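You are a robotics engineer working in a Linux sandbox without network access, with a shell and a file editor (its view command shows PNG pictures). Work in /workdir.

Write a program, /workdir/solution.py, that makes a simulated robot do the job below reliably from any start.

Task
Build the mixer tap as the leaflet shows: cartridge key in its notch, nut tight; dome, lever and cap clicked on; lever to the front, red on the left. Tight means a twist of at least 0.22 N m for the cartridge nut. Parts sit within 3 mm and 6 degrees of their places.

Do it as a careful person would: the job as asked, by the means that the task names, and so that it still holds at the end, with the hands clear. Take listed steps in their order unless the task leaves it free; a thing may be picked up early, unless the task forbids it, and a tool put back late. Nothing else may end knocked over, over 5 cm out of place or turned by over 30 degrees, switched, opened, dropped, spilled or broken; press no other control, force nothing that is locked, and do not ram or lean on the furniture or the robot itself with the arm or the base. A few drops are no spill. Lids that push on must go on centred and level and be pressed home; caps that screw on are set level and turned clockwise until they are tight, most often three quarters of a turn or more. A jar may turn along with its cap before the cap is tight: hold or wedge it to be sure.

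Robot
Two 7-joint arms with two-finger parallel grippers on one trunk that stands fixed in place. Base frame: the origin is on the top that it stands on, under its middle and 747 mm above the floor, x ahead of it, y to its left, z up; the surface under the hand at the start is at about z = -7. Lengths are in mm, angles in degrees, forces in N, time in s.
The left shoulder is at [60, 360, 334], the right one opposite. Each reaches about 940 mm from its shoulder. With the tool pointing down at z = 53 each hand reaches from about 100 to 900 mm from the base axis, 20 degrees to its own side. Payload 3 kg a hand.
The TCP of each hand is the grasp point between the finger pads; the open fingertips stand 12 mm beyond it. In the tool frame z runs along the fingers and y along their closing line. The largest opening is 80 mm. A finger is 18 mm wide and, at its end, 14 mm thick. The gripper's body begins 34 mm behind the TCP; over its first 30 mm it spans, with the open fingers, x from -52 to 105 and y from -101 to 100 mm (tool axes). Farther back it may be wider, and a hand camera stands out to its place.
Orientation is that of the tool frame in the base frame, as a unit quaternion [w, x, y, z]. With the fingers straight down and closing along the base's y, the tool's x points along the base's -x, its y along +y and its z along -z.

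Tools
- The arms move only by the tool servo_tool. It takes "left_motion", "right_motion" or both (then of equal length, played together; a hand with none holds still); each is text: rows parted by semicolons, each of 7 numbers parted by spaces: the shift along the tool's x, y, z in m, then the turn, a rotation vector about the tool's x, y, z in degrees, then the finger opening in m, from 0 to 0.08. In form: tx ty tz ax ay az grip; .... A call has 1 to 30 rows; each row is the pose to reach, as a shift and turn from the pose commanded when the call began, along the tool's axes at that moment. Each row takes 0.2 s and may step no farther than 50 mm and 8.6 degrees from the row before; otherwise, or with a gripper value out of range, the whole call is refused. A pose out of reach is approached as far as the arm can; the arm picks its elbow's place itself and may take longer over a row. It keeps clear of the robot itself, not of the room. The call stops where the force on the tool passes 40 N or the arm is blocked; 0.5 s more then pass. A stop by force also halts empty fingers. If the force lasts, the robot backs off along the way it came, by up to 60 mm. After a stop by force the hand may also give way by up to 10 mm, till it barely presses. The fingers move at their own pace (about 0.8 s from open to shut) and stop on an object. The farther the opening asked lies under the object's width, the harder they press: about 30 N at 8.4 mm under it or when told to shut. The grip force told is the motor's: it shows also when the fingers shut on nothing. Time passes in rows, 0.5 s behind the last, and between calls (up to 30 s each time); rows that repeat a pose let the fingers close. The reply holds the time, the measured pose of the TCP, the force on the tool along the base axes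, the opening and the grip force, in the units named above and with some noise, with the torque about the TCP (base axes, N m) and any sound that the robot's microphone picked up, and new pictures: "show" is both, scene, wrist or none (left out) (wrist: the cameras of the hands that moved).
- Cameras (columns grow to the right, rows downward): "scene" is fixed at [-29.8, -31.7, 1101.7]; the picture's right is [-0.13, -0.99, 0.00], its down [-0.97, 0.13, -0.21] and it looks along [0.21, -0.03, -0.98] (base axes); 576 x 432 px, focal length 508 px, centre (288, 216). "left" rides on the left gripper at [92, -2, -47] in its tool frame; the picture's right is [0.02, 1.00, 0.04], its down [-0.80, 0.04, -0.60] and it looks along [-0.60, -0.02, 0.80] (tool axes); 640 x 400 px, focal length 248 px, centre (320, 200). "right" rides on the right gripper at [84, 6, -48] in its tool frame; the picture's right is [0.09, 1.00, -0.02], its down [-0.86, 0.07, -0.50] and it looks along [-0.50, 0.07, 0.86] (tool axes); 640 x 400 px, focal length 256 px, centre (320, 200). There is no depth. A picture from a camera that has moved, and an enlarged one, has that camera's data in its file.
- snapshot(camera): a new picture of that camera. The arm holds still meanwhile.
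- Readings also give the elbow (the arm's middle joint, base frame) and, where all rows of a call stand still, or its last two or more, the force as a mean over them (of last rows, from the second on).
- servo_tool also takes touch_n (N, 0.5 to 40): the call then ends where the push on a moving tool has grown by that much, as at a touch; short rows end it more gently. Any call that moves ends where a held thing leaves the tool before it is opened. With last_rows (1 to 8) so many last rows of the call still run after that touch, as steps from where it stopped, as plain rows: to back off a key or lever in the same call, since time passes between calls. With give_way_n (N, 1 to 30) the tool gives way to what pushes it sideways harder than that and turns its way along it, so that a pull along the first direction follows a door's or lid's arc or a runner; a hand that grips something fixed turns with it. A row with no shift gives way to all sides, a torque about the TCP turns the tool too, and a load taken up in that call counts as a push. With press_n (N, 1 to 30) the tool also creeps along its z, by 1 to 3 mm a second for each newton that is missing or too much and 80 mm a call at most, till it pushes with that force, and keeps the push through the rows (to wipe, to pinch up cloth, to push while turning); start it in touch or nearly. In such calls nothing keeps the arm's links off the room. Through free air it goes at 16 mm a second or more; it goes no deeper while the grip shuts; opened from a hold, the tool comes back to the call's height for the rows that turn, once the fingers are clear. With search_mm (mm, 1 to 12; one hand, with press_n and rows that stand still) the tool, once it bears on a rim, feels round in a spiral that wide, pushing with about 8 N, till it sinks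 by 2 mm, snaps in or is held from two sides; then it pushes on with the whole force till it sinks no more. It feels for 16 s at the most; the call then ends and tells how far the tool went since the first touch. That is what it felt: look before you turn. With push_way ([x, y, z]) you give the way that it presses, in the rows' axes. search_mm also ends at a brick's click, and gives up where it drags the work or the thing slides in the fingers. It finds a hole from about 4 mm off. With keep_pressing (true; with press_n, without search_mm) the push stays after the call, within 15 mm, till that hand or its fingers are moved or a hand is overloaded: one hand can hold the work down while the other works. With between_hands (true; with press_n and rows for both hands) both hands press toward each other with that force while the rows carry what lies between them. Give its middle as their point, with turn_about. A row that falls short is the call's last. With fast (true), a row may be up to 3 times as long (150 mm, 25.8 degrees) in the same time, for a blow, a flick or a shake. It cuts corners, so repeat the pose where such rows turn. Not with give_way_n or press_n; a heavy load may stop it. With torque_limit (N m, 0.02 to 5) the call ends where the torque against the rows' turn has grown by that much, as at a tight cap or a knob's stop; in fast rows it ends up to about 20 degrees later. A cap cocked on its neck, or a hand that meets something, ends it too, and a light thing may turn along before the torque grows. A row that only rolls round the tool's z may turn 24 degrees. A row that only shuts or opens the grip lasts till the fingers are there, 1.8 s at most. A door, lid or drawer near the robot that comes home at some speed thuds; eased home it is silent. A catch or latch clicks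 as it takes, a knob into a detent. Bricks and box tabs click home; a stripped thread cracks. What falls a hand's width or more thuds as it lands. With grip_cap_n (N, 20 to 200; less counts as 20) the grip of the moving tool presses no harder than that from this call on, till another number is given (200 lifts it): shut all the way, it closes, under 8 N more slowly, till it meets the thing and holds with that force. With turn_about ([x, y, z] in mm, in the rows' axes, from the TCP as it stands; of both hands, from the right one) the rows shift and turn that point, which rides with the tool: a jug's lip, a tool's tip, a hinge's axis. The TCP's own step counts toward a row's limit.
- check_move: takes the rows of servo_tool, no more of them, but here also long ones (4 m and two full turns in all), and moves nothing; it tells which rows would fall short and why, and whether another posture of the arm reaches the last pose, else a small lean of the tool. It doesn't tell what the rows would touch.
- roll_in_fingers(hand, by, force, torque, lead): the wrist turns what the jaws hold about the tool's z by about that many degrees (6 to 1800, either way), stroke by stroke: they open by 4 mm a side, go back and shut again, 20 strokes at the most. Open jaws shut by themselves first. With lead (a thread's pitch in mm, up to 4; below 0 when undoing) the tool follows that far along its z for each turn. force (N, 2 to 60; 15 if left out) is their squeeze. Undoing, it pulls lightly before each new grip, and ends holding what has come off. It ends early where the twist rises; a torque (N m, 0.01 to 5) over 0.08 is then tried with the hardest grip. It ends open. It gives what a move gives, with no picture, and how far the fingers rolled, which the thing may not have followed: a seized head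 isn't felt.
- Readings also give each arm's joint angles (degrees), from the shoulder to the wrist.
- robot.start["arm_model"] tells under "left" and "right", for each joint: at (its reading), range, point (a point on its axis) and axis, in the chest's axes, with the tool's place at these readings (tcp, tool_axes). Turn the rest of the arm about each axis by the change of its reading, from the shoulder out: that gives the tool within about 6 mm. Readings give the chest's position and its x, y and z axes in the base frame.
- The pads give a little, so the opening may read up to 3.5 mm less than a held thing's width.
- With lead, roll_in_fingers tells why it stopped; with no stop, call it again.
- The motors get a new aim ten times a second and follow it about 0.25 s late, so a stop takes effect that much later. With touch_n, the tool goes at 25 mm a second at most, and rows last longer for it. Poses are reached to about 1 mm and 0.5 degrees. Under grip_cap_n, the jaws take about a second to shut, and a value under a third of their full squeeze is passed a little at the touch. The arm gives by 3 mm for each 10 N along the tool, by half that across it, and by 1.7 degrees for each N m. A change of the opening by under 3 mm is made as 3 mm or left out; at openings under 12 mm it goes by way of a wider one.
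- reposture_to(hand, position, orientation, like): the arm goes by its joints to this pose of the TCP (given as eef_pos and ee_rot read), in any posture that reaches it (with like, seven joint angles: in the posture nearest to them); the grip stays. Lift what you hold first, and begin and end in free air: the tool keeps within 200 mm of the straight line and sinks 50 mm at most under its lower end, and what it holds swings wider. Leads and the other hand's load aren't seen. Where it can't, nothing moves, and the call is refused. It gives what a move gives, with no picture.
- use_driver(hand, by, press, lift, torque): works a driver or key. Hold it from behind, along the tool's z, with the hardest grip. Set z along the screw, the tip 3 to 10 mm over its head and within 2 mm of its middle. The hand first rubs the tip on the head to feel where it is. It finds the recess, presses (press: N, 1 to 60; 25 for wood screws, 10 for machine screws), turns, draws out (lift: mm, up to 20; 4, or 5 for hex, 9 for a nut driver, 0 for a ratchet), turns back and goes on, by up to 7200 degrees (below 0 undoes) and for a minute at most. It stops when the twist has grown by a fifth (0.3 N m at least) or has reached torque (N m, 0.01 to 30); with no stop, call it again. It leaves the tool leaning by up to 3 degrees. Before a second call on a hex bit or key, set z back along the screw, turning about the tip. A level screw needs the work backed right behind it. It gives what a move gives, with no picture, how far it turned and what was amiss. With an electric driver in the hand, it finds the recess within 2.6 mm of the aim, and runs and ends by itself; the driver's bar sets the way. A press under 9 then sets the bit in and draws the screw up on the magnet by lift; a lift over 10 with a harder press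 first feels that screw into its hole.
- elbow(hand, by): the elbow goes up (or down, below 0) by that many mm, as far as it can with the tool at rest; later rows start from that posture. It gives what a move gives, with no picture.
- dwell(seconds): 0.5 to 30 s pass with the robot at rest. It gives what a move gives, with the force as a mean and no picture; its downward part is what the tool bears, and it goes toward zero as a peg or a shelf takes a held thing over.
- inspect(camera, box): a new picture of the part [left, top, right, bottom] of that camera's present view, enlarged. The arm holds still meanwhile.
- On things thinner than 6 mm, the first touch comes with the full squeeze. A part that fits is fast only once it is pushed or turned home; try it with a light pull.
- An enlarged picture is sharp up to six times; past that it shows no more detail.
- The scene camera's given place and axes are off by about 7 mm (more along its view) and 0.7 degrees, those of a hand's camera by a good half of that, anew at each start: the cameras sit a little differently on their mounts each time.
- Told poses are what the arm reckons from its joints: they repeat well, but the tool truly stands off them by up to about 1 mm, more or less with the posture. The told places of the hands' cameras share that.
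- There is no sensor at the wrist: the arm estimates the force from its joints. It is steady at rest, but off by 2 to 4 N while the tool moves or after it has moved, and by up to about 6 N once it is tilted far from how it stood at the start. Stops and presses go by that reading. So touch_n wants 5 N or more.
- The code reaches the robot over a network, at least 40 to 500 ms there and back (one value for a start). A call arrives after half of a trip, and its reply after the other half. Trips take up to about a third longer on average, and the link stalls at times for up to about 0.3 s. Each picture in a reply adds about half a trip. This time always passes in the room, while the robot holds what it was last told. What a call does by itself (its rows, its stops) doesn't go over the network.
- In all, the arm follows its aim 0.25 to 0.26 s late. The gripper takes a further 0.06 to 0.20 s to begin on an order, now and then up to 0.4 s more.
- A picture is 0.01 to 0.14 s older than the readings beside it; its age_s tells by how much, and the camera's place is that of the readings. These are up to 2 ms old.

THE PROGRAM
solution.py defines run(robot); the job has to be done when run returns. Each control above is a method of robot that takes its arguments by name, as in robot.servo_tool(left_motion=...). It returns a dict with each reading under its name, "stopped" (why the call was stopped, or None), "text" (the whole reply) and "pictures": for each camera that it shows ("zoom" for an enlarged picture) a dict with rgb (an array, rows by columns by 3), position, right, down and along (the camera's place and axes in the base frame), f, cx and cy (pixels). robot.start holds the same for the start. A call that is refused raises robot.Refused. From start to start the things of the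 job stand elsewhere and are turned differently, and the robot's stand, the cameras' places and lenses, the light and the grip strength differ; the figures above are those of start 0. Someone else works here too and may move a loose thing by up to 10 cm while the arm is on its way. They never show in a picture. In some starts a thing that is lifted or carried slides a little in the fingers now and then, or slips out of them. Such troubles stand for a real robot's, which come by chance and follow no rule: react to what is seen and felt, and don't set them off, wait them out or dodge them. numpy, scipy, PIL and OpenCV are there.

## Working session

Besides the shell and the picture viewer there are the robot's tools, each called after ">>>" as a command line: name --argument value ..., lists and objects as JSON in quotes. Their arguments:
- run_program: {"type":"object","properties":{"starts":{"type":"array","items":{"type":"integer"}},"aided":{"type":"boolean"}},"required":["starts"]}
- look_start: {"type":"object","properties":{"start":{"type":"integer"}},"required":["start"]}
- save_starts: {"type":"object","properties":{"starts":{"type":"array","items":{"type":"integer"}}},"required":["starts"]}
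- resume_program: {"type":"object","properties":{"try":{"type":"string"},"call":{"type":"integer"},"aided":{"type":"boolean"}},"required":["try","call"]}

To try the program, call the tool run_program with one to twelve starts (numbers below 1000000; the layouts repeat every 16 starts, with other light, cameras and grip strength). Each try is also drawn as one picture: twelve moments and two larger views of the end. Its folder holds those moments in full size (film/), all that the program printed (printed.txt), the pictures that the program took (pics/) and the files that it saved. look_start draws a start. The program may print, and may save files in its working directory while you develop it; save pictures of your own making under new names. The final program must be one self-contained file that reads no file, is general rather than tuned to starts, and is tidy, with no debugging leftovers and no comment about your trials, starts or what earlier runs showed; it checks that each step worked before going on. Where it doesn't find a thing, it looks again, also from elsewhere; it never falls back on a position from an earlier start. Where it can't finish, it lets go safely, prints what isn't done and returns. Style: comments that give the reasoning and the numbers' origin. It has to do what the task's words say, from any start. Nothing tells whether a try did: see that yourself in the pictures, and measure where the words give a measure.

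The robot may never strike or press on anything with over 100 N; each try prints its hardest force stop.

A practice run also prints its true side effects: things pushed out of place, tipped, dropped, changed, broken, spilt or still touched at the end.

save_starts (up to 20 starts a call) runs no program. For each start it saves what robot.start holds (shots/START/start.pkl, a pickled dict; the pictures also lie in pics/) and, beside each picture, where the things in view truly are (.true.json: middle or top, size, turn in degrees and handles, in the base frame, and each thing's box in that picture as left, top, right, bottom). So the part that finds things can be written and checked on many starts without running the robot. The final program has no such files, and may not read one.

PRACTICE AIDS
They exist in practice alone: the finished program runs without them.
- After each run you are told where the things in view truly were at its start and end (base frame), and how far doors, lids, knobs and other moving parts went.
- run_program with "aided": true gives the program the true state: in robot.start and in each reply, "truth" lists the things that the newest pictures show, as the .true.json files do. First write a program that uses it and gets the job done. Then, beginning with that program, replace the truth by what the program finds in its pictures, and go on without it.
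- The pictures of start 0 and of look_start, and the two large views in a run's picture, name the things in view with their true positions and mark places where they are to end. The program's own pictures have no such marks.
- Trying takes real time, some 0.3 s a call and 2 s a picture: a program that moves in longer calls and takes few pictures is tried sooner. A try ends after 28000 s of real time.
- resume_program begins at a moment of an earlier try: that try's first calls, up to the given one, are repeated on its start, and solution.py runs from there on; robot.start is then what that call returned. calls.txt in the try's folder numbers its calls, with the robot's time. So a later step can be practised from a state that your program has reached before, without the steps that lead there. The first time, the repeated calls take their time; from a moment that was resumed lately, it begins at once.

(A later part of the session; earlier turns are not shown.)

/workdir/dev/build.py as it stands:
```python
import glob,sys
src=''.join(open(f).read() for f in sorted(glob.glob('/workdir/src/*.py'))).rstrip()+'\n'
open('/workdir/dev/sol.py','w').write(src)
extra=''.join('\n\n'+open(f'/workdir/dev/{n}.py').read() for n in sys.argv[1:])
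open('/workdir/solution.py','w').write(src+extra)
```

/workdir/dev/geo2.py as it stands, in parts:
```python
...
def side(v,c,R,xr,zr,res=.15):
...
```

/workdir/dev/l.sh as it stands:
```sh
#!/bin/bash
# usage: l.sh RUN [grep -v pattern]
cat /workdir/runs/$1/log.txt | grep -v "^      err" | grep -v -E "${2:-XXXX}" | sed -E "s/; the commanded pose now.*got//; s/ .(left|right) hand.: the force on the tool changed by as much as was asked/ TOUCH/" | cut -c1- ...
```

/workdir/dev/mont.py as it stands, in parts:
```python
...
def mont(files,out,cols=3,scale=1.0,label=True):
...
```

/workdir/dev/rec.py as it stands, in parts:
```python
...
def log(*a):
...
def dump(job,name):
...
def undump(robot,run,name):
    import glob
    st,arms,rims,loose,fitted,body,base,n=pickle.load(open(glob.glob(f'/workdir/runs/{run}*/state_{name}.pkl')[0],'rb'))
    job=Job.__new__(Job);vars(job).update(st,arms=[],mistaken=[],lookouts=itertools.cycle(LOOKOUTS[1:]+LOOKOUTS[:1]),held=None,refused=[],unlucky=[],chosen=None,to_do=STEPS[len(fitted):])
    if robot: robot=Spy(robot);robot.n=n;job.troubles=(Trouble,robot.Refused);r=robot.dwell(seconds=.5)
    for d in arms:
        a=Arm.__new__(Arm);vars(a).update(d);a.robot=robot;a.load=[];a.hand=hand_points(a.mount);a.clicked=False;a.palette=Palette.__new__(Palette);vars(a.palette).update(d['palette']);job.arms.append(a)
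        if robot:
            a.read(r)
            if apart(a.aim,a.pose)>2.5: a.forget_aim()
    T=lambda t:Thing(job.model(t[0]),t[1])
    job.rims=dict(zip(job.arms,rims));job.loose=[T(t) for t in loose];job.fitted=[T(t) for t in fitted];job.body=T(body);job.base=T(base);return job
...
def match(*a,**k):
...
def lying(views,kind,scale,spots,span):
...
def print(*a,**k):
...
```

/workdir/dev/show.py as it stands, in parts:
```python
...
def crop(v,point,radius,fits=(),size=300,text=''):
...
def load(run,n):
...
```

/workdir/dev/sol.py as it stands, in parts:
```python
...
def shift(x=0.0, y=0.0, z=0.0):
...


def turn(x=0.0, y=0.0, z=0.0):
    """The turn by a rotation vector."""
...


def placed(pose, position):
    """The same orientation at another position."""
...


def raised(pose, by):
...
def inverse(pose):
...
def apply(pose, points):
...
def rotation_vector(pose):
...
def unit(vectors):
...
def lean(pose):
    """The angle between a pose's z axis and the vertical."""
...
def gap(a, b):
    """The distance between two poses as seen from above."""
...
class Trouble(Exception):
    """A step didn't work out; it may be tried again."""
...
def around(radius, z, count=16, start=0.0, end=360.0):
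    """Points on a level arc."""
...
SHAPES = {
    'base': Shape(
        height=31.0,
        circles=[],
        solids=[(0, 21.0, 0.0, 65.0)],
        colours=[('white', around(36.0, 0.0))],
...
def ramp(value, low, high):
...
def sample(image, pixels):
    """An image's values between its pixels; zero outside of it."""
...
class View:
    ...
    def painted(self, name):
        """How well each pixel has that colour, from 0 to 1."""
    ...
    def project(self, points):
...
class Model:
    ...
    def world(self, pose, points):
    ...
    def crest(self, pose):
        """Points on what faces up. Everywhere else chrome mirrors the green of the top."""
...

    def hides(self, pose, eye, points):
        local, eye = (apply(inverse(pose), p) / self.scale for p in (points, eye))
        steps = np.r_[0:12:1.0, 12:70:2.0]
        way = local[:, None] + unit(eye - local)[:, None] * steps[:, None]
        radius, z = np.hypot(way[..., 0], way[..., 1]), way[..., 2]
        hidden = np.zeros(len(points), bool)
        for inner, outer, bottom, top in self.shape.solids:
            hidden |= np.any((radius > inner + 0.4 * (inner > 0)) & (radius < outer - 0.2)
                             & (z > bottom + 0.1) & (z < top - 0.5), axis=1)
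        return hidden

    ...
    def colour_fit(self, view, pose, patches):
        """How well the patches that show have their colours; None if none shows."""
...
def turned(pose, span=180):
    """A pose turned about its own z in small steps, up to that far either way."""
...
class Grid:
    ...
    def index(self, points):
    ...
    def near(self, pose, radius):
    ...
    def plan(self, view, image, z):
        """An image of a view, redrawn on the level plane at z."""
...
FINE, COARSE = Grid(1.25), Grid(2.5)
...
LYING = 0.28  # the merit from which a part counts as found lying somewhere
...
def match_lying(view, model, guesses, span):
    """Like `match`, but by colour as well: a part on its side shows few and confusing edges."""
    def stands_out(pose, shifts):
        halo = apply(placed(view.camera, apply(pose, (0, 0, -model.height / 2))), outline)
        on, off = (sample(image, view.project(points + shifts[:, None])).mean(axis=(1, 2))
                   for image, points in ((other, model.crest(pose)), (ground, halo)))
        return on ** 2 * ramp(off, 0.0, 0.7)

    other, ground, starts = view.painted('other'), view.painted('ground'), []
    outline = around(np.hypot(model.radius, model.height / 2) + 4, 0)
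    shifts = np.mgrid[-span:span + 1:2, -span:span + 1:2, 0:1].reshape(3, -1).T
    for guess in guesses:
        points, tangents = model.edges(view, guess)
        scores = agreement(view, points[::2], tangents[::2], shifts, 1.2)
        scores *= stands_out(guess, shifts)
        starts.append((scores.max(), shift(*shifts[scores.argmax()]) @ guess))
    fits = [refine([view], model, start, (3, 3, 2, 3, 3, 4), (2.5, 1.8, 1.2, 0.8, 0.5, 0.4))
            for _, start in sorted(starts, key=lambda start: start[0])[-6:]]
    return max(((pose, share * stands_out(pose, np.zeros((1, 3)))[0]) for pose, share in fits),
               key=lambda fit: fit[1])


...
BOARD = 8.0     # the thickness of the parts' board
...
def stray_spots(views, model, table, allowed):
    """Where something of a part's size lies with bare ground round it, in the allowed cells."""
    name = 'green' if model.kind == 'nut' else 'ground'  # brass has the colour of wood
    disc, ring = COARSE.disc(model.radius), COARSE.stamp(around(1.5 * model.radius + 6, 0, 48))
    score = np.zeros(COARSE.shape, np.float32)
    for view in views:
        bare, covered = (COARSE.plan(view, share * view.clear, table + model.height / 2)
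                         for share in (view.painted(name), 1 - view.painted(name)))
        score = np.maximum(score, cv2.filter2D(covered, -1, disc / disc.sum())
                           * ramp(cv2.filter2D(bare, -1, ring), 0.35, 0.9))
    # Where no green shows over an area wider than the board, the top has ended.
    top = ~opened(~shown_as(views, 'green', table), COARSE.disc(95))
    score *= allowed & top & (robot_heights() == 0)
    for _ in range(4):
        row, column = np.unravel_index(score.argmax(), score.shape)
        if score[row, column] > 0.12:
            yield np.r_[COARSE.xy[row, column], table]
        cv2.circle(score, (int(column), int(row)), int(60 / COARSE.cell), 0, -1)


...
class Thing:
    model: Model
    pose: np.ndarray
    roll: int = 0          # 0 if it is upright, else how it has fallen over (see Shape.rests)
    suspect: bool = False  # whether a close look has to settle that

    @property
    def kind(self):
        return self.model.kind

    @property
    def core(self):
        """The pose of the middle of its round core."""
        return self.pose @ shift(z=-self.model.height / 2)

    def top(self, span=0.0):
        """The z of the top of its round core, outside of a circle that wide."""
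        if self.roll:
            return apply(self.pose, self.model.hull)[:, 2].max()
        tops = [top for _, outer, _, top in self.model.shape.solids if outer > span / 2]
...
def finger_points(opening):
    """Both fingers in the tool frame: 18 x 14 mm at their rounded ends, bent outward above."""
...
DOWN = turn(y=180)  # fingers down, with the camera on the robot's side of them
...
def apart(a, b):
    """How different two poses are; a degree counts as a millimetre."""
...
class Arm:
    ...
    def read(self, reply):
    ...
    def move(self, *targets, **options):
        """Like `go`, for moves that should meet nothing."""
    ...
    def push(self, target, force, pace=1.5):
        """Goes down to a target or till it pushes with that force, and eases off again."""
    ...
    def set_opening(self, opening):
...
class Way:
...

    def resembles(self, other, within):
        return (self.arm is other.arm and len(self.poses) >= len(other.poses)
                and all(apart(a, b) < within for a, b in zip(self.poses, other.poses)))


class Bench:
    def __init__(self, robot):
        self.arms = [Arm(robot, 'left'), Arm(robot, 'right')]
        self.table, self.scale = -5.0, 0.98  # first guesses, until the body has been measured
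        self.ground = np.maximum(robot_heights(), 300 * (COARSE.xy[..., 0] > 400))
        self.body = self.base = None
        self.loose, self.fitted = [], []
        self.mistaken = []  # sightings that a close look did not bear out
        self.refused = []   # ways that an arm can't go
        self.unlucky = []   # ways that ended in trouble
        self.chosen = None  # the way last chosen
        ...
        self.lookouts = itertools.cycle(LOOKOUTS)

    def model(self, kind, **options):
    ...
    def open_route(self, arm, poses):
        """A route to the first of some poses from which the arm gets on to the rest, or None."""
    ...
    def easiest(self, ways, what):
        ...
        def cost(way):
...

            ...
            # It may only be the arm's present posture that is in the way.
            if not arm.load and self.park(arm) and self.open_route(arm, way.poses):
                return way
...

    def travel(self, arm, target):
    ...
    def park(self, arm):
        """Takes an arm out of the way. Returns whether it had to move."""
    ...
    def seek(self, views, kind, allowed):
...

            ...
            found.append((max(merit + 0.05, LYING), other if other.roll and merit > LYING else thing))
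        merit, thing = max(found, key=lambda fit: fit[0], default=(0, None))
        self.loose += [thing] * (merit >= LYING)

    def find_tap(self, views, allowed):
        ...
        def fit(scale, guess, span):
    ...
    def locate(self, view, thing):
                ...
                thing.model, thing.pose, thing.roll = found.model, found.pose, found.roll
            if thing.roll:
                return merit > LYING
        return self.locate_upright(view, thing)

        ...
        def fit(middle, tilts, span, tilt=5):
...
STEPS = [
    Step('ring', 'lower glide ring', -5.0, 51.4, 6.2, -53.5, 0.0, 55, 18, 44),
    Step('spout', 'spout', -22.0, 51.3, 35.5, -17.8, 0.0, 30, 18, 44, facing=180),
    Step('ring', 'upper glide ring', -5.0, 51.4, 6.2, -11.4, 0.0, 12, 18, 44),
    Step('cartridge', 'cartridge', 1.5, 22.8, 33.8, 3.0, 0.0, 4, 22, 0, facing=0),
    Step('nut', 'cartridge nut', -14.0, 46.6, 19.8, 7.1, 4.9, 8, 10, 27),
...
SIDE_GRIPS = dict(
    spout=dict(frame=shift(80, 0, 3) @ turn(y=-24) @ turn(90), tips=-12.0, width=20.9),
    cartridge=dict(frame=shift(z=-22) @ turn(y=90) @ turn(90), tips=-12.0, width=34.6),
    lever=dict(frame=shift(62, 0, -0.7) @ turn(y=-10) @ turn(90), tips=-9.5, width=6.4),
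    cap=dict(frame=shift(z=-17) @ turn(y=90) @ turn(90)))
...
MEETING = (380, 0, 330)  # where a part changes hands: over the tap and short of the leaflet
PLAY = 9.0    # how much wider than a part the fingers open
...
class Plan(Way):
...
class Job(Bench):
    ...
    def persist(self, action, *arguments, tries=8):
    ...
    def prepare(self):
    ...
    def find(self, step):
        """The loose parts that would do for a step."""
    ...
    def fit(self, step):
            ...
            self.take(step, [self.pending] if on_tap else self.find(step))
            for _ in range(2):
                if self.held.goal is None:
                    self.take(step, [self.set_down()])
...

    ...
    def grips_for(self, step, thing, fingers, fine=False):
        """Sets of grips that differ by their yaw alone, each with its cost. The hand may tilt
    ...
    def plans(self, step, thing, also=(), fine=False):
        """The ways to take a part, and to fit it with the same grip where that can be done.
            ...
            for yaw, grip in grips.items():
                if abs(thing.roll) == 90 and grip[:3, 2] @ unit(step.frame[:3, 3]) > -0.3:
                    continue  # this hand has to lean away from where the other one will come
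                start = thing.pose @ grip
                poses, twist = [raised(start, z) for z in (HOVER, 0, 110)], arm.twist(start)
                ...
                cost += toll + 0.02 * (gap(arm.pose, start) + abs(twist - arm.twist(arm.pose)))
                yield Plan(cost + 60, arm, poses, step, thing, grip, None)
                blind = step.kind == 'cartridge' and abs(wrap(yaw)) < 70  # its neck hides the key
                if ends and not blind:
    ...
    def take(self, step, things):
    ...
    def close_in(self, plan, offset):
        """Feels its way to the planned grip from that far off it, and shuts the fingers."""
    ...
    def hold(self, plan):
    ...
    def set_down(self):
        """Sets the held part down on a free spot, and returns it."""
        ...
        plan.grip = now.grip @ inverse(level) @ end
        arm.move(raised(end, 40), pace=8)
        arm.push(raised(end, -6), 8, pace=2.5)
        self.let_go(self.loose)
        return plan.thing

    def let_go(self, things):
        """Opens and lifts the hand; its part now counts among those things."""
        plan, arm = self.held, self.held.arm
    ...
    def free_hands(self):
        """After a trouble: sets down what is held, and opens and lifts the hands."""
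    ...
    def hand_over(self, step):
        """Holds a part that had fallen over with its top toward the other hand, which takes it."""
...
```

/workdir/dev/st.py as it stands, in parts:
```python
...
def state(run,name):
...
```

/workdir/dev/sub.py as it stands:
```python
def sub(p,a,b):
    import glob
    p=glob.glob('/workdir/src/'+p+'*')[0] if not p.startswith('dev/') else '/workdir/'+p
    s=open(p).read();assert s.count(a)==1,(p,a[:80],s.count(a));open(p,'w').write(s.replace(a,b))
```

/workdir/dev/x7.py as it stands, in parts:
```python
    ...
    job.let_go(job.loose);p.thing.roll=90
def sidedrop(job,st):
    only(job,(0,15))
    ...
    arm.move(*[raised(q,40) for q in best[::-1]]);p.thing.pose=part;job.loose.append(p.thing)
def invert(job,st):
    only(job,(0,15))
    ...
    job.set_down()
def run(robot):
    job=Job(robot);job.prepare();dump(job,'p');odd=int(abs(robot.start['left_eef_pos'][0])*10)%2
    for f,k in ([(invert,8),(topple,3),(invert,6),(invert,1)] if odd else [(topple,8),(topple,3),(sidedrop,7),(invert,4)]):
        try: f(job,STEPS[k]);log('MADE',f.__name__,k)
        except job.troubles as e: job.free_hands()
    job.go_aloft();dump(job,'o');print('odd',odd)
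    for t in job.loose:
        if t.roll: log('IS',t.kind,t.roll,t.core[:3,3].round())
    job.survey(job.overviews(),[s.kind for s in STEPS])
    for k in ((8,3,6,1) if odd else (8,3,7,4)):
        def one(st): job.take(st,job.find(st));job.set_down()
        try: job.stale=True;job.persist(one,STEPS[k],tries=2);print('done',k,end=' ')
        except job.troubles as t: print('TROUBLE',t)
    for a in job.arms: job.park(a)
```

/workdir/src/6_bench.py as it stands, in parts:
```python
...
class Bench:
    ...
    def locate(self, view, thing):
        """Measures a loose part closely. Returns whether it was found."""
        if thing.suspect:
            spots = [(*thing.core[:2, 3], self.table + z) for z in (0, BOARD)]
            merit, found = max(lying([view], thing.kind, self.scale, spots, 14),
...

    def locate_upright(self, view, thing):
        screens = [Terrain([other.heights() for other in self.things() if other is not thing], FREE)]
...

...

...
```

View /workdir/dev/m.png

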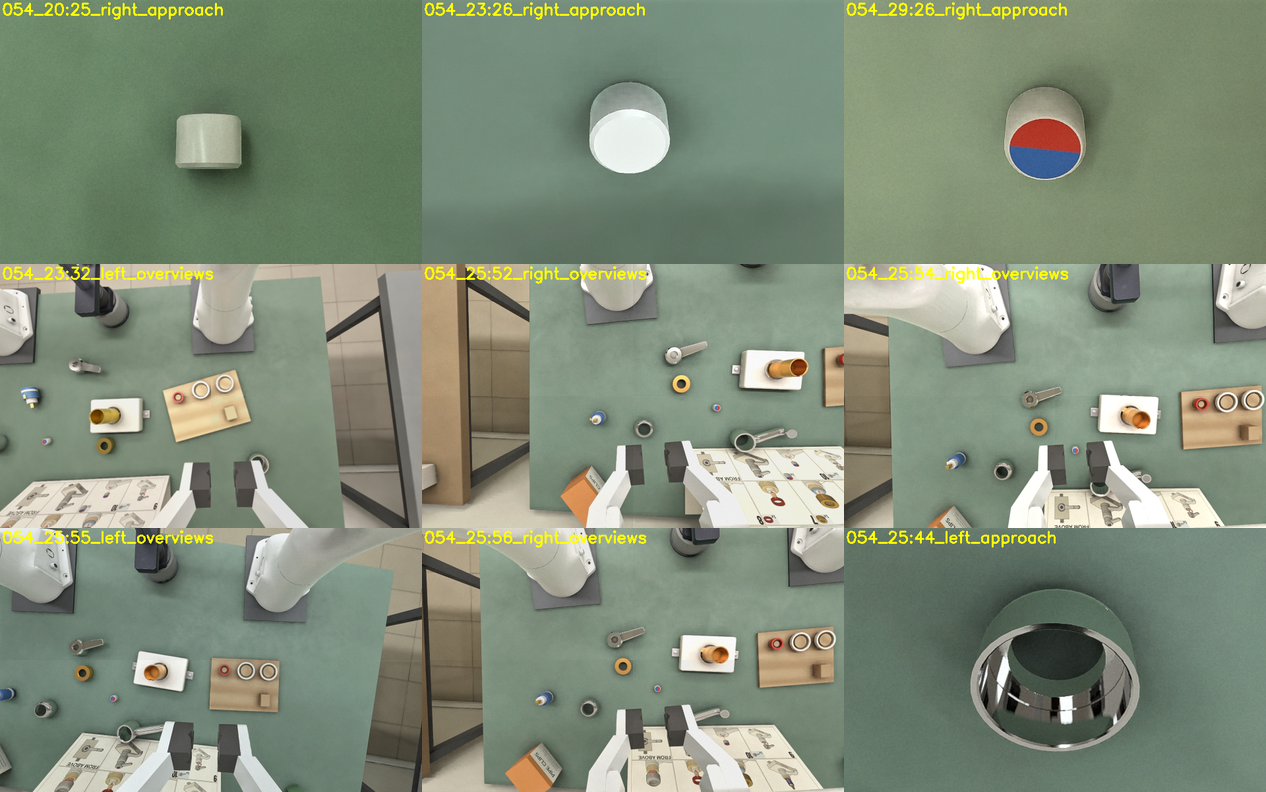

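```bash
cd /workdir && cat > /tmp/e.py <<'E'
from sub import sub
sub('3','''    def hides(self, pose, eye, points):
        local, eye''','''    def halo(self, pose, view):
        """Points just outside of its outline."""
        ring = around(np.hypot(self.radius, self.height / 2) + 4, 0)
        points = [apply(placed(view.camera, apply(pose, (0, 0, -self.height / 2))), ring)]
        aside = unit(np.cross(pose[:3, 0], view.eye - pose[:3, 3]))
        return np.vstack(points + [self.world(pose, middle) + side * (radius + 6) * aside
                                   for middle, radius in self.shape.limb for side in (1, -1)])

    def hides(self, pose, eye, points):
        local, eye''')
sub('4','''        halo = apply(placed(view.camera, apply(pose, (0, 0, -model.height / 2))), outline)
        on, off = (sample(image, view.project(points + shifts[:, None])).mean(axis=(1, 2))
                   for image, points in ((other, model.crest(pose)), (ground, halo)))
        return on ** 2 * ramp(off, 0.0, 0.7)
''','''        patches = (other, model.crest(pose)), (ground, model.halo(pose, view))
        on, off = (sample(image, view.project(points + shifts[:, None])).mean(axis=(1, 2))
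                   for image, points in patches)
        return on ** 2 * ramp(off, 0.2, 0.8)
''')
sub('4','''    outline = around(np.hypot(model.radius, model.height / 2) + 4, 0)
''','')
sub('4','''    return max(((pose, share * stands_out(pose, np.zeros((1, 3)))[0]) for pose, share in fits),
               key=lambda fit: fit[1])
''','''    pose, merit = max(((pose, share * stands_out(pose, np.zeros((1, 3)))[0]) for pose, share in fits),
                      key=lambda fit: fit[1])
    if model.kind == 'cap' and lean(pose) < 45:  # its two faces differ by their colours alone
        merit *= 0.5 + max(model.colour_fit(view, guess, model.shape.marks) or 0
                           for guess in turned(pose)[::10])
    return pose, merit
''')
sub('6','''    def resembles(self, other, within):''','''    @property
    def begun(self):
        return apart(self.arm.pose, self.poses[0]) < 16

    def resembles(self, other, within):''')
sub('7','''
    @property
    def begun(self):
        return apart(self.arm.pose, self.poses[0]) < 16
''','''
    @property
    def passable(self):
        """Whether the hand leans away from where the other one would take a fallen part."""
        return self.thing.roll != 0 and self.grip[:3, 2] @ unit(self.step.frame[:3, 3]) < -0.25
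''')
sub('6','''            if not arm.load and self.park(arm) and self.open_route(arm, way.poses):''','''            if not (arm.load or way.begun) and self.park(arm) and self.open_route(arm, way.poses):''')
sub('7','''                if abs(thing.roll) == 90 and grip[:3, 2] @ unit(step.frame[:3, 3]) > -0.3:
                    continue  # this hand has to lean away from where the other one will come
''','')
sub('7','''                yield Plan(cost + 60, arm, poses, step, thing, grip, None)
''','''                plan = Plan(cost, arm, poses, step, thing, grip, None)
                yield plan if plan.passable else replace(plan, cost=cost + 60)
''')
sub('7','''        if thing.roll:
            self.hand_over(step)''','''        if plan.passable:
            self.hand_over(step)''')
sub('7','''            for _ in range(2):
                if self.held.goal is None:''','''            for _ in range(4):
                if self.held.goal is None:''')
sub('7','''        arm.push(raised(end, -6), 8, pace=2.5)
''','''        arm.push(raised(end, -6), 8, pace=2.5)
        lowest = apply(arm.pose @ inverse(now.grip), plan.thing.model.hull)[:, 2].min()
        if lowest > self.table + 15:
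            self.ground[COARSE.near(end, 50)] = lowest
            raise Trouble(f'something lies where the {plan.step.name} was to go')
''')
sub('7','''        arm.move(raised(end, 40), pace=8)
''','''        arm.move(raised(end, 40), pace=5, touch_n=10)
''')
sub('6','''        merit, thing = max(found, key=lambda fit: fit[0], default=(0, None))
        self.loose += [thing] * (merit >= LYING)
''','''        found = [(merit - 0.1 * sum(gap(thing.core, spot) < 25 for spot in self.sought), thing)
                 for merit, thing in found if merit >= LYING]
        if found:
            self.loose.append(max(found, key=lambda fit: fit[0])[1])
            self.sought.append(self.loose[-1].core)
''')
sub('6','''        self.refused = []   #''','''        self.sought = []    # where stray parts were taken to be; other spots get their turn, too
        self.refused = []   #''')
sub('dev/st.py','mistaken=[],','mistaken=[],sought=[],')
sub('dev/rec.py','mistaken=[],','mistaken=[],sought=[],')
E
dev/py /tmp/e.py; python3 dev/build.py; cat > dev/t_up.py <<'E'
# lying() on recorded near views: the verdicts by roll
from st import *
import re
from multiprocessing import Pool
def cases(runs):
    for f in sorted(sum((glob.glob(f'/workdir/runs/{r}*/log.txt') for r in runs),[])):
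        run=f.split('/')[-2]
        for l in open(f):
            m=re.match(r'LOCATE (\w+) v(\d+) .* -> \[(\S+) (\S+) (\S+)\|y(\S+) l(\S+)\] (\S+) True',l)
            if m and SHAPES[m[1]].rests: yield run,m[1],int(m[2]),[float(m[i]) for i in(3,4,5)]
def one(c):
    cv2.setNumThreads(1);run,kind,n,p=c;job=state(run,'p' if run.startswith('054') else 0);v=load(run,n)
    r=list(lying([v],kind,job.scale,[(p[0],p[1],job.table+z) for z in(0,BOARD)],14))
    return run,kind,n,round(p[2]-job.table-job.model(kind).height),[round(m,2) for m,t in r]
if __name__=='__main__':
    R=Pool(os.cpu_count()).map(one,list(cases(sys.argv[1:])),1)
    for kind in SHAPES:
        r=[x for x in R if x[1]==kind]
        if r:
            print(kind,len(r),'upright',np.percentile([x[4][0] for x in r],[0,25,50,100]),'others',np.percentile([max(x[4][1:]) for x in r],[0,50,75,100]))
            for x in r:
                if max(x[4][1:])>max(x[4][0]-.08,LYING-.03): print('   ',x)
E
nproc; export OMP_NUM_THREADS=1 OPENBLAS_NUM_THREADS=1; time dev/py dev/t_up.py 043 040
```

```text
2
spout 25 upright [0.08 0.28 0.47 0.83] others [0.05 0.21 0.25 0.45]
    ('040_start139', 'spout', 20, 12, [0.19, 0.16, 0.26, 0.14])
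    ('043_start164', 'spout', 22, 4, [0.33, 0.14, 0.16, 0.29])
    ('043_start170', 'spout', 21, 4, [0.21, 0.07, 0.05, 0.31])
cartridge 32 upright [0.   0.38 0.81 0.95] others [0.   0.11 0.14 0.22]
nut 33 upright [0.26 0.83 0.88 0.92] others [0.07 0.26 0.29 0.41]
dome 25 upright [0.   0.18 0.34 0.58] others [0.   0.05 0.07 0.12]
lever 23 upright [0.08 0.35 0.63 0.82] others [0.04 0.22 0.26 0.31]
cap 33 upright [0.   0.77 1.24 1.36] others [0.   0.85 0.89 0.93]
real	2m25.723s
user	4m43.365s
sys	0m0.347s
```

```bash
cd /workdir && cat > /tmp/e.py <<'E'
s=open('/workdir/src/6_bench.py').read()
a=s.index('        if thing.suspect:\n            spots');b=s.index('    def locate_upright')
s=s[:a]+'''        upright = not thing.roll and self.locate_upright(view, thing)
        if thing.suspect:
            bar = match_lying(view, thing.model, [thing.pose], 0)[1] if upright else 0
            spots = [(*thing.core[:2, 3], self.table + z) for z in (0, BOARD)]
            merit, found = max(lying([view], thing.kind, self.scale, spots, 14),
                               key=lambda fit: fit[0])
            if merit > max(bar, LYING) and (found.roll or not upright):
                thing.model, thing.pose, thing.roll = found.model, found.pose, found.roll
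                return thing.roll != 0 or self.locate_upright(view, thing)
        return upright

'''+s[b:]
open('/workdir/src/6_bench.py','w').write(s)
E
dev/py /tmp/e.py; python3 dev/build.py; cat > /tmp/t.py <<'E'
from t_up import *
import itertools
ims=[]
for run,kind,n,p in cases(['043']):
    job=state(run,0);v=load(run,n);m=job.model(kind)
    if m.shape.limb: continue
    pose=shift(*p);on=sample(v.painted('other'),v.project(m.crest(pose))).mean();off=sample(v.painted('ground'),v.project(m.halo(pose,v))).mean()
    if on**2*ramp(off,.2,.8)<.4: ims.append(crop(v,p,m.radius*2,[],160,'%s %.2f %.2f'%(run[-3:],on,off)))
print(len(ims));mont(ims[:24],'dev/m.png',8,1)
E
dev/py /tmp/t.py
```

```text
14
```

View /workdir/dev/m.png

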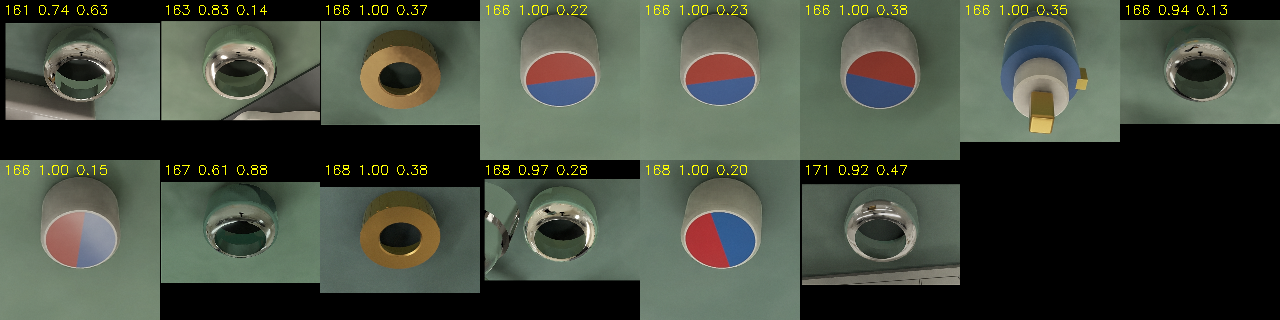

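```bash
cd /workdir && python3 - <<'E'
s=open('dev/x7.py').read()
a=s.index('def sidedrop');b=s.index('def invert')
s=s[:a]+'''def sideways(job,st):
    thing=[t for t in job.loose if t.kind==st.kind][0];A,B=job.arms[::1 if thing.pose[1,3]>0 else -1];m=thing.model
    shown=shift(*MEETING)@turn(-90*A.sign)@turn(z=180);roll=90 if shown[2,1]>0 else -90
    lie=Thing(job.model(st.kind,fallen=True),shown,roll);side=replace(st,**SIDE_GRIPS[st.kind]);w=job.scale*side.width
    g=[gg for t,gs in job.grips_for(side,lie,finger_points(w+PLAY)) if t==45 for gg in gs.values() if gg[0,2]<0][0]
    tree=cKDTree(np.vstack([apply(g@shift(z=-z),np.vstack([B.hand,finger_points(w+9)])) for z in(0,30,60)]))
    flat=shift(*MEETING)@turn(-90*A.sign)@shift(z=140)@DOWN
    ok=functools.cache(lambda key:tree.query(apply(np.array(key).reshape(4,4),A.hand),distance_upper_bound=25)[0].min()>14)
    job.plans=lambda *a,**k:[p for p in Job.plans(job,*a,**k) if p.arm is A and p.goal is None and not p.step.by_limb and lean(p.grip@DOWN)<15 and abs(rotation_vector(inverse(flat)@shown@p.grip)[2])<135 and ok(tuple(p.grip.ravel()))]
    try: job.take(st,[thing])
    finally: del job.plans
    p=job.held;home=shift(*MEETING)@shift(y=260*A.sign)@DOWN
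    job.travel(A,home);A.move(flat,shown@shift(z=140)@p.grip,pace=10);B.opening=w+PLAY
    job.travel(B,shown@g@shift(z=-60));A.move(shown@p.grip,pace=5,touch_n=8)
    plan=Plan(0,B,[],side,lie,g,None);job.close_in(plan,-40*(shown@g)[:3,2]);A.load=[];job.hold(plan)
    A.set_opening(A.width+9);A.move(shown@shift(z=140)@p.grip,home,pace=10);job.set_down()
'''+s[b:]
a=s.index('def run')
s=s[:a]+'''def run(robot):
    job=Job(robot);job.prepare();dump(job,'p');odd=int(abs(robot.start['left_eef_pos'][0])*10)%2;print('odd',odd)
    for f,k in ([(sideways,7),(topple,8),(topple,3),(invert,1)] if odd else [(sideways,7),(topple,8),(sideways,1),(invert,7)]):
        try: job.find(STEPS[k]);f(job,STEPS[k]);t=job.loose[-1];log('MADE',f.__name__,k,t.roll,t.core[:3,3].round())
        except job.troubles as e: job.free_hands();job.stale=True;continue
        def one(st):
            job.take(st,job.find(st))
            for _ in range(4):
                if job.held.goal is None: job.take(st,[job.set_down()])
            job.set_down()
        dump(job,'o%d'%k)
        try: job.stale=True;job.persist(one,STEPS[k],tries=3);print('done',k,end=' ')
        except job.troubles as t: print('TROUBLE',t)
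    for a in job.arms: job.park(a)
'''
open('dev/x7.py','w').write(s)
E
python3 dev/build.py rec x7 guard
```

```text
(no output)
```

>>> run_program --starts '[17,19,21,22,24,30]' --aided true

```text
start 17: the program ran to its end; ended at 1598 s after 767 calls; force stops 0; side effects: none; picture: runs/055_start17/film.png
truly, at the start (base frame, mm): glide ring middle [209.0, 197.0, 17.0], turned 118.0 degrees; swivel spout middle [233.0, -141.0, 19.0], turned 42.0 degrees; glide ring middle [257.0, 147.0, 17.0], turned 146.0 degrees; mixer cartridge middle [477.0, -407.0, 27.0], turned -20.0 degrees; heat stop ring middle [308.0, 96.0, 18.0], turned 13.0 degrees; cartridge nut middle [381.0, -442.0, 5.0], turned -75.0 degrees; dome cover middle [440.0, -151.0, 10.0], turned -160.0 degrees; mixer lever middle [475.0, -337.0, 13.0], turned -122.0 degrees; red and blue index cap middle [291.0, -222.0, 3.0], turned 74.0 degrees; leaflet middle [642.0, -59.0, 129.0], turned -77.0 degrees; tap grease carton middle [553.0, 464.0, 16.0], turned -68.0 degrees; tap parts board middle [289.0, 177.0, 12.0], turned -45.0 degrees
truly, at the end (base frame, mm): glide ring middle [209.0, 197.0, 17.0], turned 118.0 degrees; swivel spout middle [193.0, 1.0, 15.0], turned 88.0 degrees; glide ring middle [257.0, 147.0, 17.0], turned 146.0 degrees; mixer cartridge middle [371.0, 439.0, 27.0], turned 135.0 degrees; heat stop ring middle [308.0, 96.0, 18.0], turned 13.0 degrees; cartridge nut middle [381.0, -442.0, 5.0], turned -75.0 degrees; dome cover middle [440.0, -151.0, 10.0], turned -160.0 degrees; mixer lever middle [297.0, -322.0, 13.0], turned -90.0 degrees
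odd 1
done 7 done 8 done 3 done 1

start 19: the program ran to its end; ended at 241 s after 131 calls; force stops 3, the hardest at 65 N; side effects: tap handle is still touched; picture: runs/055_start19/film.png
truly, at the start (base frame, mm): glide ring middle [110.0, 145.0, 18.0], turned -100.0 degrees; swivel spout middle [100.0, -92.0, 21.0], turned 95.0 degrees; glide ring middle [120.0, 79.0, 18.0], turned 116.0 degrees; mixer cartridge middle [460.0, -168.0, 30.0], turned -54.0 degrees; heat stop ring middle [129.0, 15.0, 19.0], turned -119.0 degrees; cartridge nut middle [443.0, -284.0, 7.0], turned 60.0 degrees; dome cover middle [108.0, -209.0, 12.0], turned -155.0 degrees; mixer lever middle [299.0, -371.0, 15.0], turned -78.0 degrees; red and blue index cap middle [386.0, -356.0, 5.0], turned -128.0 degrees; leaflet middle [608.0, -85.0, 131.0], turned -81.0 degrees
truly, at the end (base frame, mm): glide ring middle [110.0, 145.0, 18.0], turned -100.0 degrees; swivel spout middle [100.0, -92.0, 21.0], turned 95.0 degrees; glide ring middle [120.0, 79.0, 18.0], turned 116.0 degrees; mixer cartridge middle [460.0, -168.0, 30.0], turned -54.0 degrees; heat stop ring middle [129.0, 15.0, 19.0], turned -119.0 degrees; cartridge nut middle [443.0, -284.0, 7.0], turned 60.0 degrees; dome cover middle [108.0, -209.0, 12.0], turned -155.0 degrees; mixer lever middle [346.0, 5.0, 233.0], turned -135.0 degrees; red and blue index cap middle [386.0, -356.0, 5.0], turned -128.0 degrees; leaflet middle [608.0, -85.0, 131.0], turned -81.0 degrees; tap parts board middle [164.0, 85.0, 13.0], turned -82.0 degrees
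odd 1
CRASH Refused('row 1 steps farther than a row can; nothing moved') 54

start 21: the program ran to its end; ended at 1267 s after 648 calls; force stops 0; side effects: none; picture: runs/055_start21/film.png
truly, at the start (base frame, mm): glide ring middle [249.0, 262.0, 13.0], turned 73.0 degrees; swivel spout middle [369.0, 203.0, 21.0], turned 127.0 degrees; glide ring middle [242.0, 192.0, 13.0], turned 82.0 degrees; mixer cartridge middle [524.0, -239.0, 25.0], turned 79.0 degrees; heat stop ring middle [237.0, 117.0, 14.0], turned 86.0 degrees; cartridge nut middle [216.0, -193.0, 2.0], turned 78.0 degrees; dome cover middle [257.0, -375.0, 7.0], turned 96.0 degrees; mixer lever middle [441.0, -6.0, 10.0], turned -81.0 degrees; red and blue index cap middle [482.0, -129.0, -1.0], turned 64.0 degrees; leaflet middle [617.0, 25.0, 126.0], turned -83.0 degrees; pipe clips carton middle [731.0, -581.0, 28.0], turned -38.0 degrees; tap grease carton middle [595.0, 450.0, 13.0], turned -90.0 degrees
truly, at the end (base frame, mm): glide ring middle [249.0, 262.0, 13.0], turned 73.0 degrees; swivel spout middle [391.0, 440.0, 12.0], turned 91.0 degrees; glide ring middle [242.0, 192.0, 13.0], turned 82.0 degrees; mixer cartridge middle [491.0, -279.0, 25.0], turned -90.0 degrees; heat stop ring middle [237.0, 117.0, 14.0], turned 86.0 degrees; cartridge nut middle [216.0, -193.0, 2.0], turned 78.0 degrees; dome cover middle [257.0, -375.0, 7.0], turned 96.0 degrees; mixer lever middle [427.0, -377.0, 10.0], turned -135.0 degrees; red and blue index cap middle [482.0, -129.0, -1.0], turned 64.0 degrees
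odd 1
done 7 done 3 done 1

start 22: the program ran to its end; ended at 1275 s after 647 calls; force stops 1, the hardest at 40 N; side effects: none; picture: runs/055_start22/film.png
truly, at the start (base frame, mm): glide ring middle [348.0, 361.0, 20.0], turned 101.0 degrees; swivel spout middle [239.0, 124.0, 20.0], turned 86.0 degrees; glide ring middle [351.0, 294.0, 20.0], turned 92.0 degrees; mixer cartridge middle [197.0, 40.0, 28.0], turned -177.0 degrees; heat stop ring middle [352.0, 228.0, 21.0], turned 40.0 degrees; cartridge nut middle [236.0, 4.0, 6.0], turned -56.0 degrees; dome cover middle [146.0, -37.0, 11.0], turned 85.0 degrees; mixer lever middle [285.0, -236.0, 14.0], turned 18.0 degrees; red and blue index cap middle [268.0, -334.0, 4.0], turned -133.0 degrees; leaflet middle [549.0, -107.0, 130.0], turned -101.0 degrees; tap parts board middle [393.0, 295.0, 15.0], turned -89.0 degrees; tap grease carton middle [735.0, 533.0, 19.0], turned -158.0 degrees; pipe clips carton middle [586.0, -464.0, 32.0], turned -100.0 degrees
truly, at the end (base frame, mm): glide ring middle [348.0, 361.0, 20.0], turned 101.0 degrees; swivel spout middle [399.0, -452.0, 16.0], turned -90.0 degrees; glide ring middle [351.0, 294.0, 20.0], turned 92.0 degrees; mixer cartridge middle [197.0, 40.0, 28.0], turned -177.0 degrees; heat stop ring middle [352.0, 228.0, 21.0], turned 40.0 degrees; cartridge nut middle [236.0, 4.0, 6.0], turned -56.0 degrees; dome cover middle [146.0, -37.0, 11.0], turned 85.0 degrees; mixer lever middle [289.0, -232.0, 14.0], turned 0.0 degrees; red and blue index cap middle [325.0, -394.0, 6.0], turned 52.0 degrees
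odd 0
TROUBLE the red and blue cap is not between the fingers
done 7

start 24: the program ran to its end; ended at 244 s after 164 calls; force stops 6, the hardest at 58 N; side effects: none; picture: runs/055_start24/film.png
truly, at the start (base frame, mm): glide ring middle [277.0, 305.0, 11.0], turned -110.0 degrees; swivel spout middle [415.0, 115.0, 13.0], turned 163.0 degrees; glide ring middle [265.0, 234.0, 11.0], turned 87.0 degrees; mixer cartridge middle [351.0, -321.0, 21.0], turned 169.0 degrees; heat stop ring middle [252.0, 166.0, 12.0], turned -78.0 degrees; cartridge nut middle [309.0, -192.0, -1.0], turned 68.0 degrees; dome cover middle [164.0, -43.0, 4.0], turned -72.0 degrees; mixer lever middle [174.0, 42.0, 6.0], turned -83.0 degrees; red and blue index cap middle [365.0, -264.0, -4.0], turned -53.0 degrees; leaflet middle [602.0, 80.0, 123.0], turned -79.0 degrees; tap parts board middle [313.0, 226.0, 6.0], turned -100.0 degrees; tap grease carton middle [623.0, 437.0, 11.0], turned -86.0 degrees
truly, at the end (base frame, mm): glide ring middle [277.0, 305.0, 11.0], turned -110.0 degrees; swivel spout middle [415.0, 115.0, 13.0], turned 163.0 degrees; glide ring middle [265.0, 234.0, 11.0], turned 87.0 degrees; mixer cartridge middle [351.0, -321.0, 21.0], turned 169.0 degrees; heat stop ring middle [252.0, 166.0, 12.0], turned -78.0 degrees; cartridge nut middle [309.0, -192.0, -1.0], turned 68.0 degrees; dome cover middle [164.0, -43.0, 4.0], turned -72.0 degrees; mixer lever middle [542.0, -152.0, 3.0], turned -147.0 degrees; red and blue index cap middle [365.0, -264.0, -4.0], turned -53.0 degrees
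odd 1

start 30: the program ran to its end; ended at 502 s after 314 calls; force stops 0; side effects: none; picture: runs/055_start30/film.png
truly, at the start (base frame, mm): glide ring middle [247.0, 326.0, 18.0], turned 119.0 degrees; swivel spout middle [405.0, 203.0, 22.0], turned 19.0 degrees; glide ring middle [253.0, 259.0, 19.0], turned -88.0 degrees; mixer cartridge middle [157.0, -159.0, 30.0], turned -28.0 degrees; heat stop ring middle [255.0, 196.0, 20.0], turned 0.0 degrees; cartridge nut middle [244.0, 40.0, 7.0], turned 9.0 degrees; dome cover middle [366.0, -323.0, 11.0], turned 79.0 degrees; mixer lever middle [441.0, -130.0, 14.0], turned 152.0 degrees; red and blue index cap middle [281.0, -281.0, 4.0], turned -91.0 degrees; leaflet middle [615.0, 7.0, 130.0], turned -77.0 degrees; tap grease carton middle [628.0, 506.0, 17.0], turned -79.0 degrees; pipe clips carton middle [703.0, -409.0, 34.0], turned -21.0 degrees
truly, at the end (base frame, mm): glide ring middle [247.0, 326.0, 18.0], turned 119.0 degrees; swivel spout middle [344.0, -452.0, 17.0], turned 0.0 degrees; glide ring middle [253.0, 259.0, 19.0], turned -88.0 degrees; mixer cartridge middle [157.0, -159.0, 30.0], turned -28.0 degrees; heat stop ring middle [255.0, 196.0, 20.0], turned 0.0 degrees; cartridge nut middle [244.0, 40.0, 7.0], turned 9.0 degrees; dome cover middle [366.0, -323.0, 11.0], turned 79.0 degrees; mixer lever middle [542.0, -265.0, 15.0], turned 160.0 degrees; red and blue index cap middle [290.0, -200.0, 4.0], turned -135.0 degrees
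odd 0
```

```bash
cd /workdir && for s in 17 19 21 22 24 30; do echo == $s; grep -E "^MADE|^TROUBLE|^OVER" runs/055_start$s/log.txt | grep -v "OVER .* 0 rel"| sed 's/np.float64//g; s/rel .*giver//' | cut -c1-110; done
```

```text
== 17
MADE sideways 7 -90 [411. 400.  19.]
OVER right -59  [56.7 -10.4 -1.2|y89.4 l85.6] [(0.74), (0.8)]
MADE topple 8 90 [463. 280.   8.]
OVER left -69  [-0.9 6.8 -19.8|y-80.7 l64.5] [(0.66), (0.66)]
OVER right -64  [-0.3 -0.9 -22.1|y-160.7 l2.7] [(0.62), (0.68)]
MADE topple 3 90 [342. 391.  10.]
OVER left -74  [-0.1 3.2 -21.6|y-89.8 l65.8] [(0.54), (0.56)]
TROUBLE the left hand was held up (stopped in row 6 (left hand): the held thing left the tool)
MADE invert 1 180 [250.   0.  18.]
== 19
TROUBLE the fingers met something on their way to the lever
== 21
MADE sideways 7 -90 [ 490. -403.   18.]
TROUBLE the lever is not where it was seen
OVER right -48  [60.9 -1.7 -0.8|y92.0 l86.7] [(0.71), (0.72)]
TROUBLE no hand gets at the red and blue cap
MADE topple 3 90 [ 487. -251.    6.]
OVER right -74  [-1.1 2.0 -24.2|y-92.1 l70.3] [(0.65), (0.66)]
MADE invert 1 180 [370. 400.  15.]
== 22
TROUBLE the fingers met something on their way to the lever
MADE topple 8 90 [ 321. -392.    8.]
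TROUBLE the left hand was held up (out of reach)
TROUBLE the right hand was held up (stopped in row 5 (right hand): the force on the tool passed its limit at 4
TROUBLE the red and blue cap is not between the fingers
TROUBLE the left hand was held up (out of reach)
MADE invert 7 180 [ 331. -200.   13.]
OVER right -56  [-1.5 0.4 -18.1|y20.1 l1.8] [(0.7), (0.71)]
== 24
TROUBLE the fingers met something on their way to the lever
TROUBLE the left hand was held up (stopped in row 5 (left hand): the force on the tool passed its limit at 54 
TROUBLE the left hand was held up (stopped in row 3 (left hand): the force on the tool passed its limit at 56 
TROUBLE the left hand was held up (stopped in row 3 (left hand): the force on the tool passed its limit at 57 
== 30
TROUBLE the right hand was held up (stopped in row 5 (right hand): the held thing left the tool)
TROUBLE the right hand was held up (out of reach)
TROUBLE the left hand was held up (out of reach)
TROUBLE no hand gets at the lever
```

```bash
cd /workdir && for s in 17 21; do echo == $s; W=130 dev/l.sh 055_start$s "^ #|   view|FIND [^s]|FIND stop|TAP" | awk '/^MADE invert 1/{f=1} f'; done;  W=130 dev/l.sh 055_start21 "^ #|   view|FIND|TAP" | grep -B8 -A6 "not where"; tail -12 runs/055_start19/crash.txt | grep -v "\^"; W=250 dev/l.sh 055_start19 | tail -4
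```

```text
== 17
MADE invert 1 180 [250.   0.  18.]
STATE o1 call 700
LYING spout [50] [-160.  218.] {0: 0.1, 90: 0.05, -90: 0.05, 180: 0.05}
LYING spout [50, 51] [ 410. -145.] {0: 0.06, 90: 0.1, -90: 0.14, 180: 0.06}
LYING spout [50] [378. 458.] {0: 0.03, 90: 0.04, -90: 0.04, 180: 0.02}
LYING spout [50, 51] [ 310. -338.] {0: 0.04, 90: 0.03, -90: 0.03, 180: 0.04}
LYING spout [50, 51] [257.   0.] {0: 0.53, 90: 0.1, -90: 0.1, 180: 0.65}
  FIND spout [247.2 -2.0 4.3|y1.0 l10.2] 180
LYING spout [52] [250.  -2.] {0: 0.62, 90: 0.08, -90: 0.07, 180: 0.59}
LOCATE spout v52 [247.2 -2.0 4.3|y1.0 l10.2] -> [251.9 -0.6 35.7|y-178.3 l10.5] 0.81 True
PLAN right 0 [250.3 -0.6 26.9|y1.6 l10.5] rel [0.0 0.0 -8.9|y-180.0 l0.0] 
HOLD spout v53 [-0.  -0.9  0.9] [ 0.1 -0.6  0.4] 0.81 w 49.0
SETDOWN spout [246.0 -0.0 33.9|y179.9 l12.6]
== 21
MADE invert 1 180 [370. 400.  15.]
STATE o1 call 587
LYING spout [45] [ 502. -298.] {0: 0.03, 90: 0.02, -90: 0.03, 180: 0.02}
LYING spout [45] [600. 492.] {0: 0.04, 90: 0.07, -90: 0.05, 180: 0.03}
LYING spout [45, 46] [268. 412.] {0: 0.04, 90: 0.05, -90: 0.07, 180: 0.03}
LYING spout [45, 46] [328. 408.] {0: 0.05, 90: 0.03, -90: 0.04, 180: 0.03}
LYING spout [45, 46] [370. 402.] {0: 0.27, 90: 0.05, -90: 0.14, 180: 0.46}
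  FIND spout [365.9 400.7 -0.8|y-1.7 l10.2] 180
LYING spout [47] [369. 401.] {0: 0.49, 90: 0.07, -90: 0.08, 180: 0.47}
LOCATE spout v47 [365.9 400.7 -0.8|y-1.7 l10.2] -> [372.8 400.8 32.9|y177.9 l10.6] 0.8 True
PLAN left 15 [371.2 400.8 24.3|y-2.1 l20.6] rel [0.0 0.0 -8.7|y-180.0 l10.0] 
HOLD spout v48 [-0.4  0.5  0.4] [ 0.3 -0.2 -0.1] 0.87 w 51.0
SETDOWN spout [446.1 440.0 32.0|y-180.0 l12.6]
STATE o7 call 143
LYING lever [17] [ 535. -260.] {0: 0.24, 90: 0.21, -90: 0.16, 180: 0.26}
LYING lever [18] [ 132. -800.] {0: 0.1, 90: 0.06, -90: 0.05, 180: 0.06}
LYING lever [17] [735. 322.] {0: 0.05, 90: 0.11, -90: 0.1, 180: 0.08}
LYING lever [17, 18] [ 412. -175.] {0: 0.09, 90: 0.1, -90: 0.11, 180: 0.12}
LYING lever [18] [ 358. -737.] {0: 0.14, 90: 0.12, -90: 0.16, 180: 0.07}
LYING lever [19] [ 358. -737.] {0: 0.09, 90: 0.12, -90: 0.08, 180: 0.05}
LOCATE lever v19 [357.9 -737.1 41.0|y-81.3 l0.0] -> [357.9 -737.1 41.0|y-81.3 l0.0] 0.14 LOST
TROUBLE the lever is not where it was seen
LYING lever [20] [ 540. -252.] {0: 0.17, 90: 0.27, -90: 0.2, 180: 0.25}
LYING lever [20, 21] [ 500. -418.] {0: 0.14, 90: 0.25, -90: 0.38, 180: 0.13}
LYING lever [20] [612. 508.] {0: 0.05, 90: 0.04, -90: 0.03, 180: 0.08}
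LYING lever [21] [410. 250.] {0: 0.07, 90: 0.09, -90: 0.15, 180: 0.07}
LYING lever [20, 21] [  63. -274.] {0: 0.12, 90: 0.1, -90: 0.09, 180: 0.11}
LYING lever [22] [ 488. -399.] {0: 0.12, 90: 0.42, -90: 0.43, 180: 0.12}
  File "solution.py", line 1036, in servo
    self.read(self.robot.servo_tool(**options))
  File "solution.py", line 2265, in call
    s.n+=1;r=getattr(s.r,name)(**k)
Refused: row 1 steps farther than a row can; nothing moved
 #127 s l 8  [355.3,40.6,365.0] w15.1 F[2,-2,1] T[0.32,0.17,0.25] q[60,-22,1,142,-42,65,-74] stops so far: 2, the hardest at 65 N | stopped in row 5 (right hand): the force on the tool passed its limit at 60 N (the readings are from after the stop) (
 #128 check_move l 17   every row is in reach
 #129 s l 8  [362.7,47.4,369.8] w15.1 F[1,0,1] T[0.08,0.21,0.08] q[59,-22,1,140,-41,67,-73] stops so far: 3, the hardest at 65 N | stopped in row 5 (left hand): the force on the tool passed its limit at 49 N (the readings are from after the stop) (ha
 #130 s r 27 {'touch_n': 8} [379.2,3.9,227.6] w44.4 F[-2,2,-1] T[0.22,-0.1,0.15] q[129,-37,-100,145,76,47,-58] stops so far: 3, the hardest at 65 N
```

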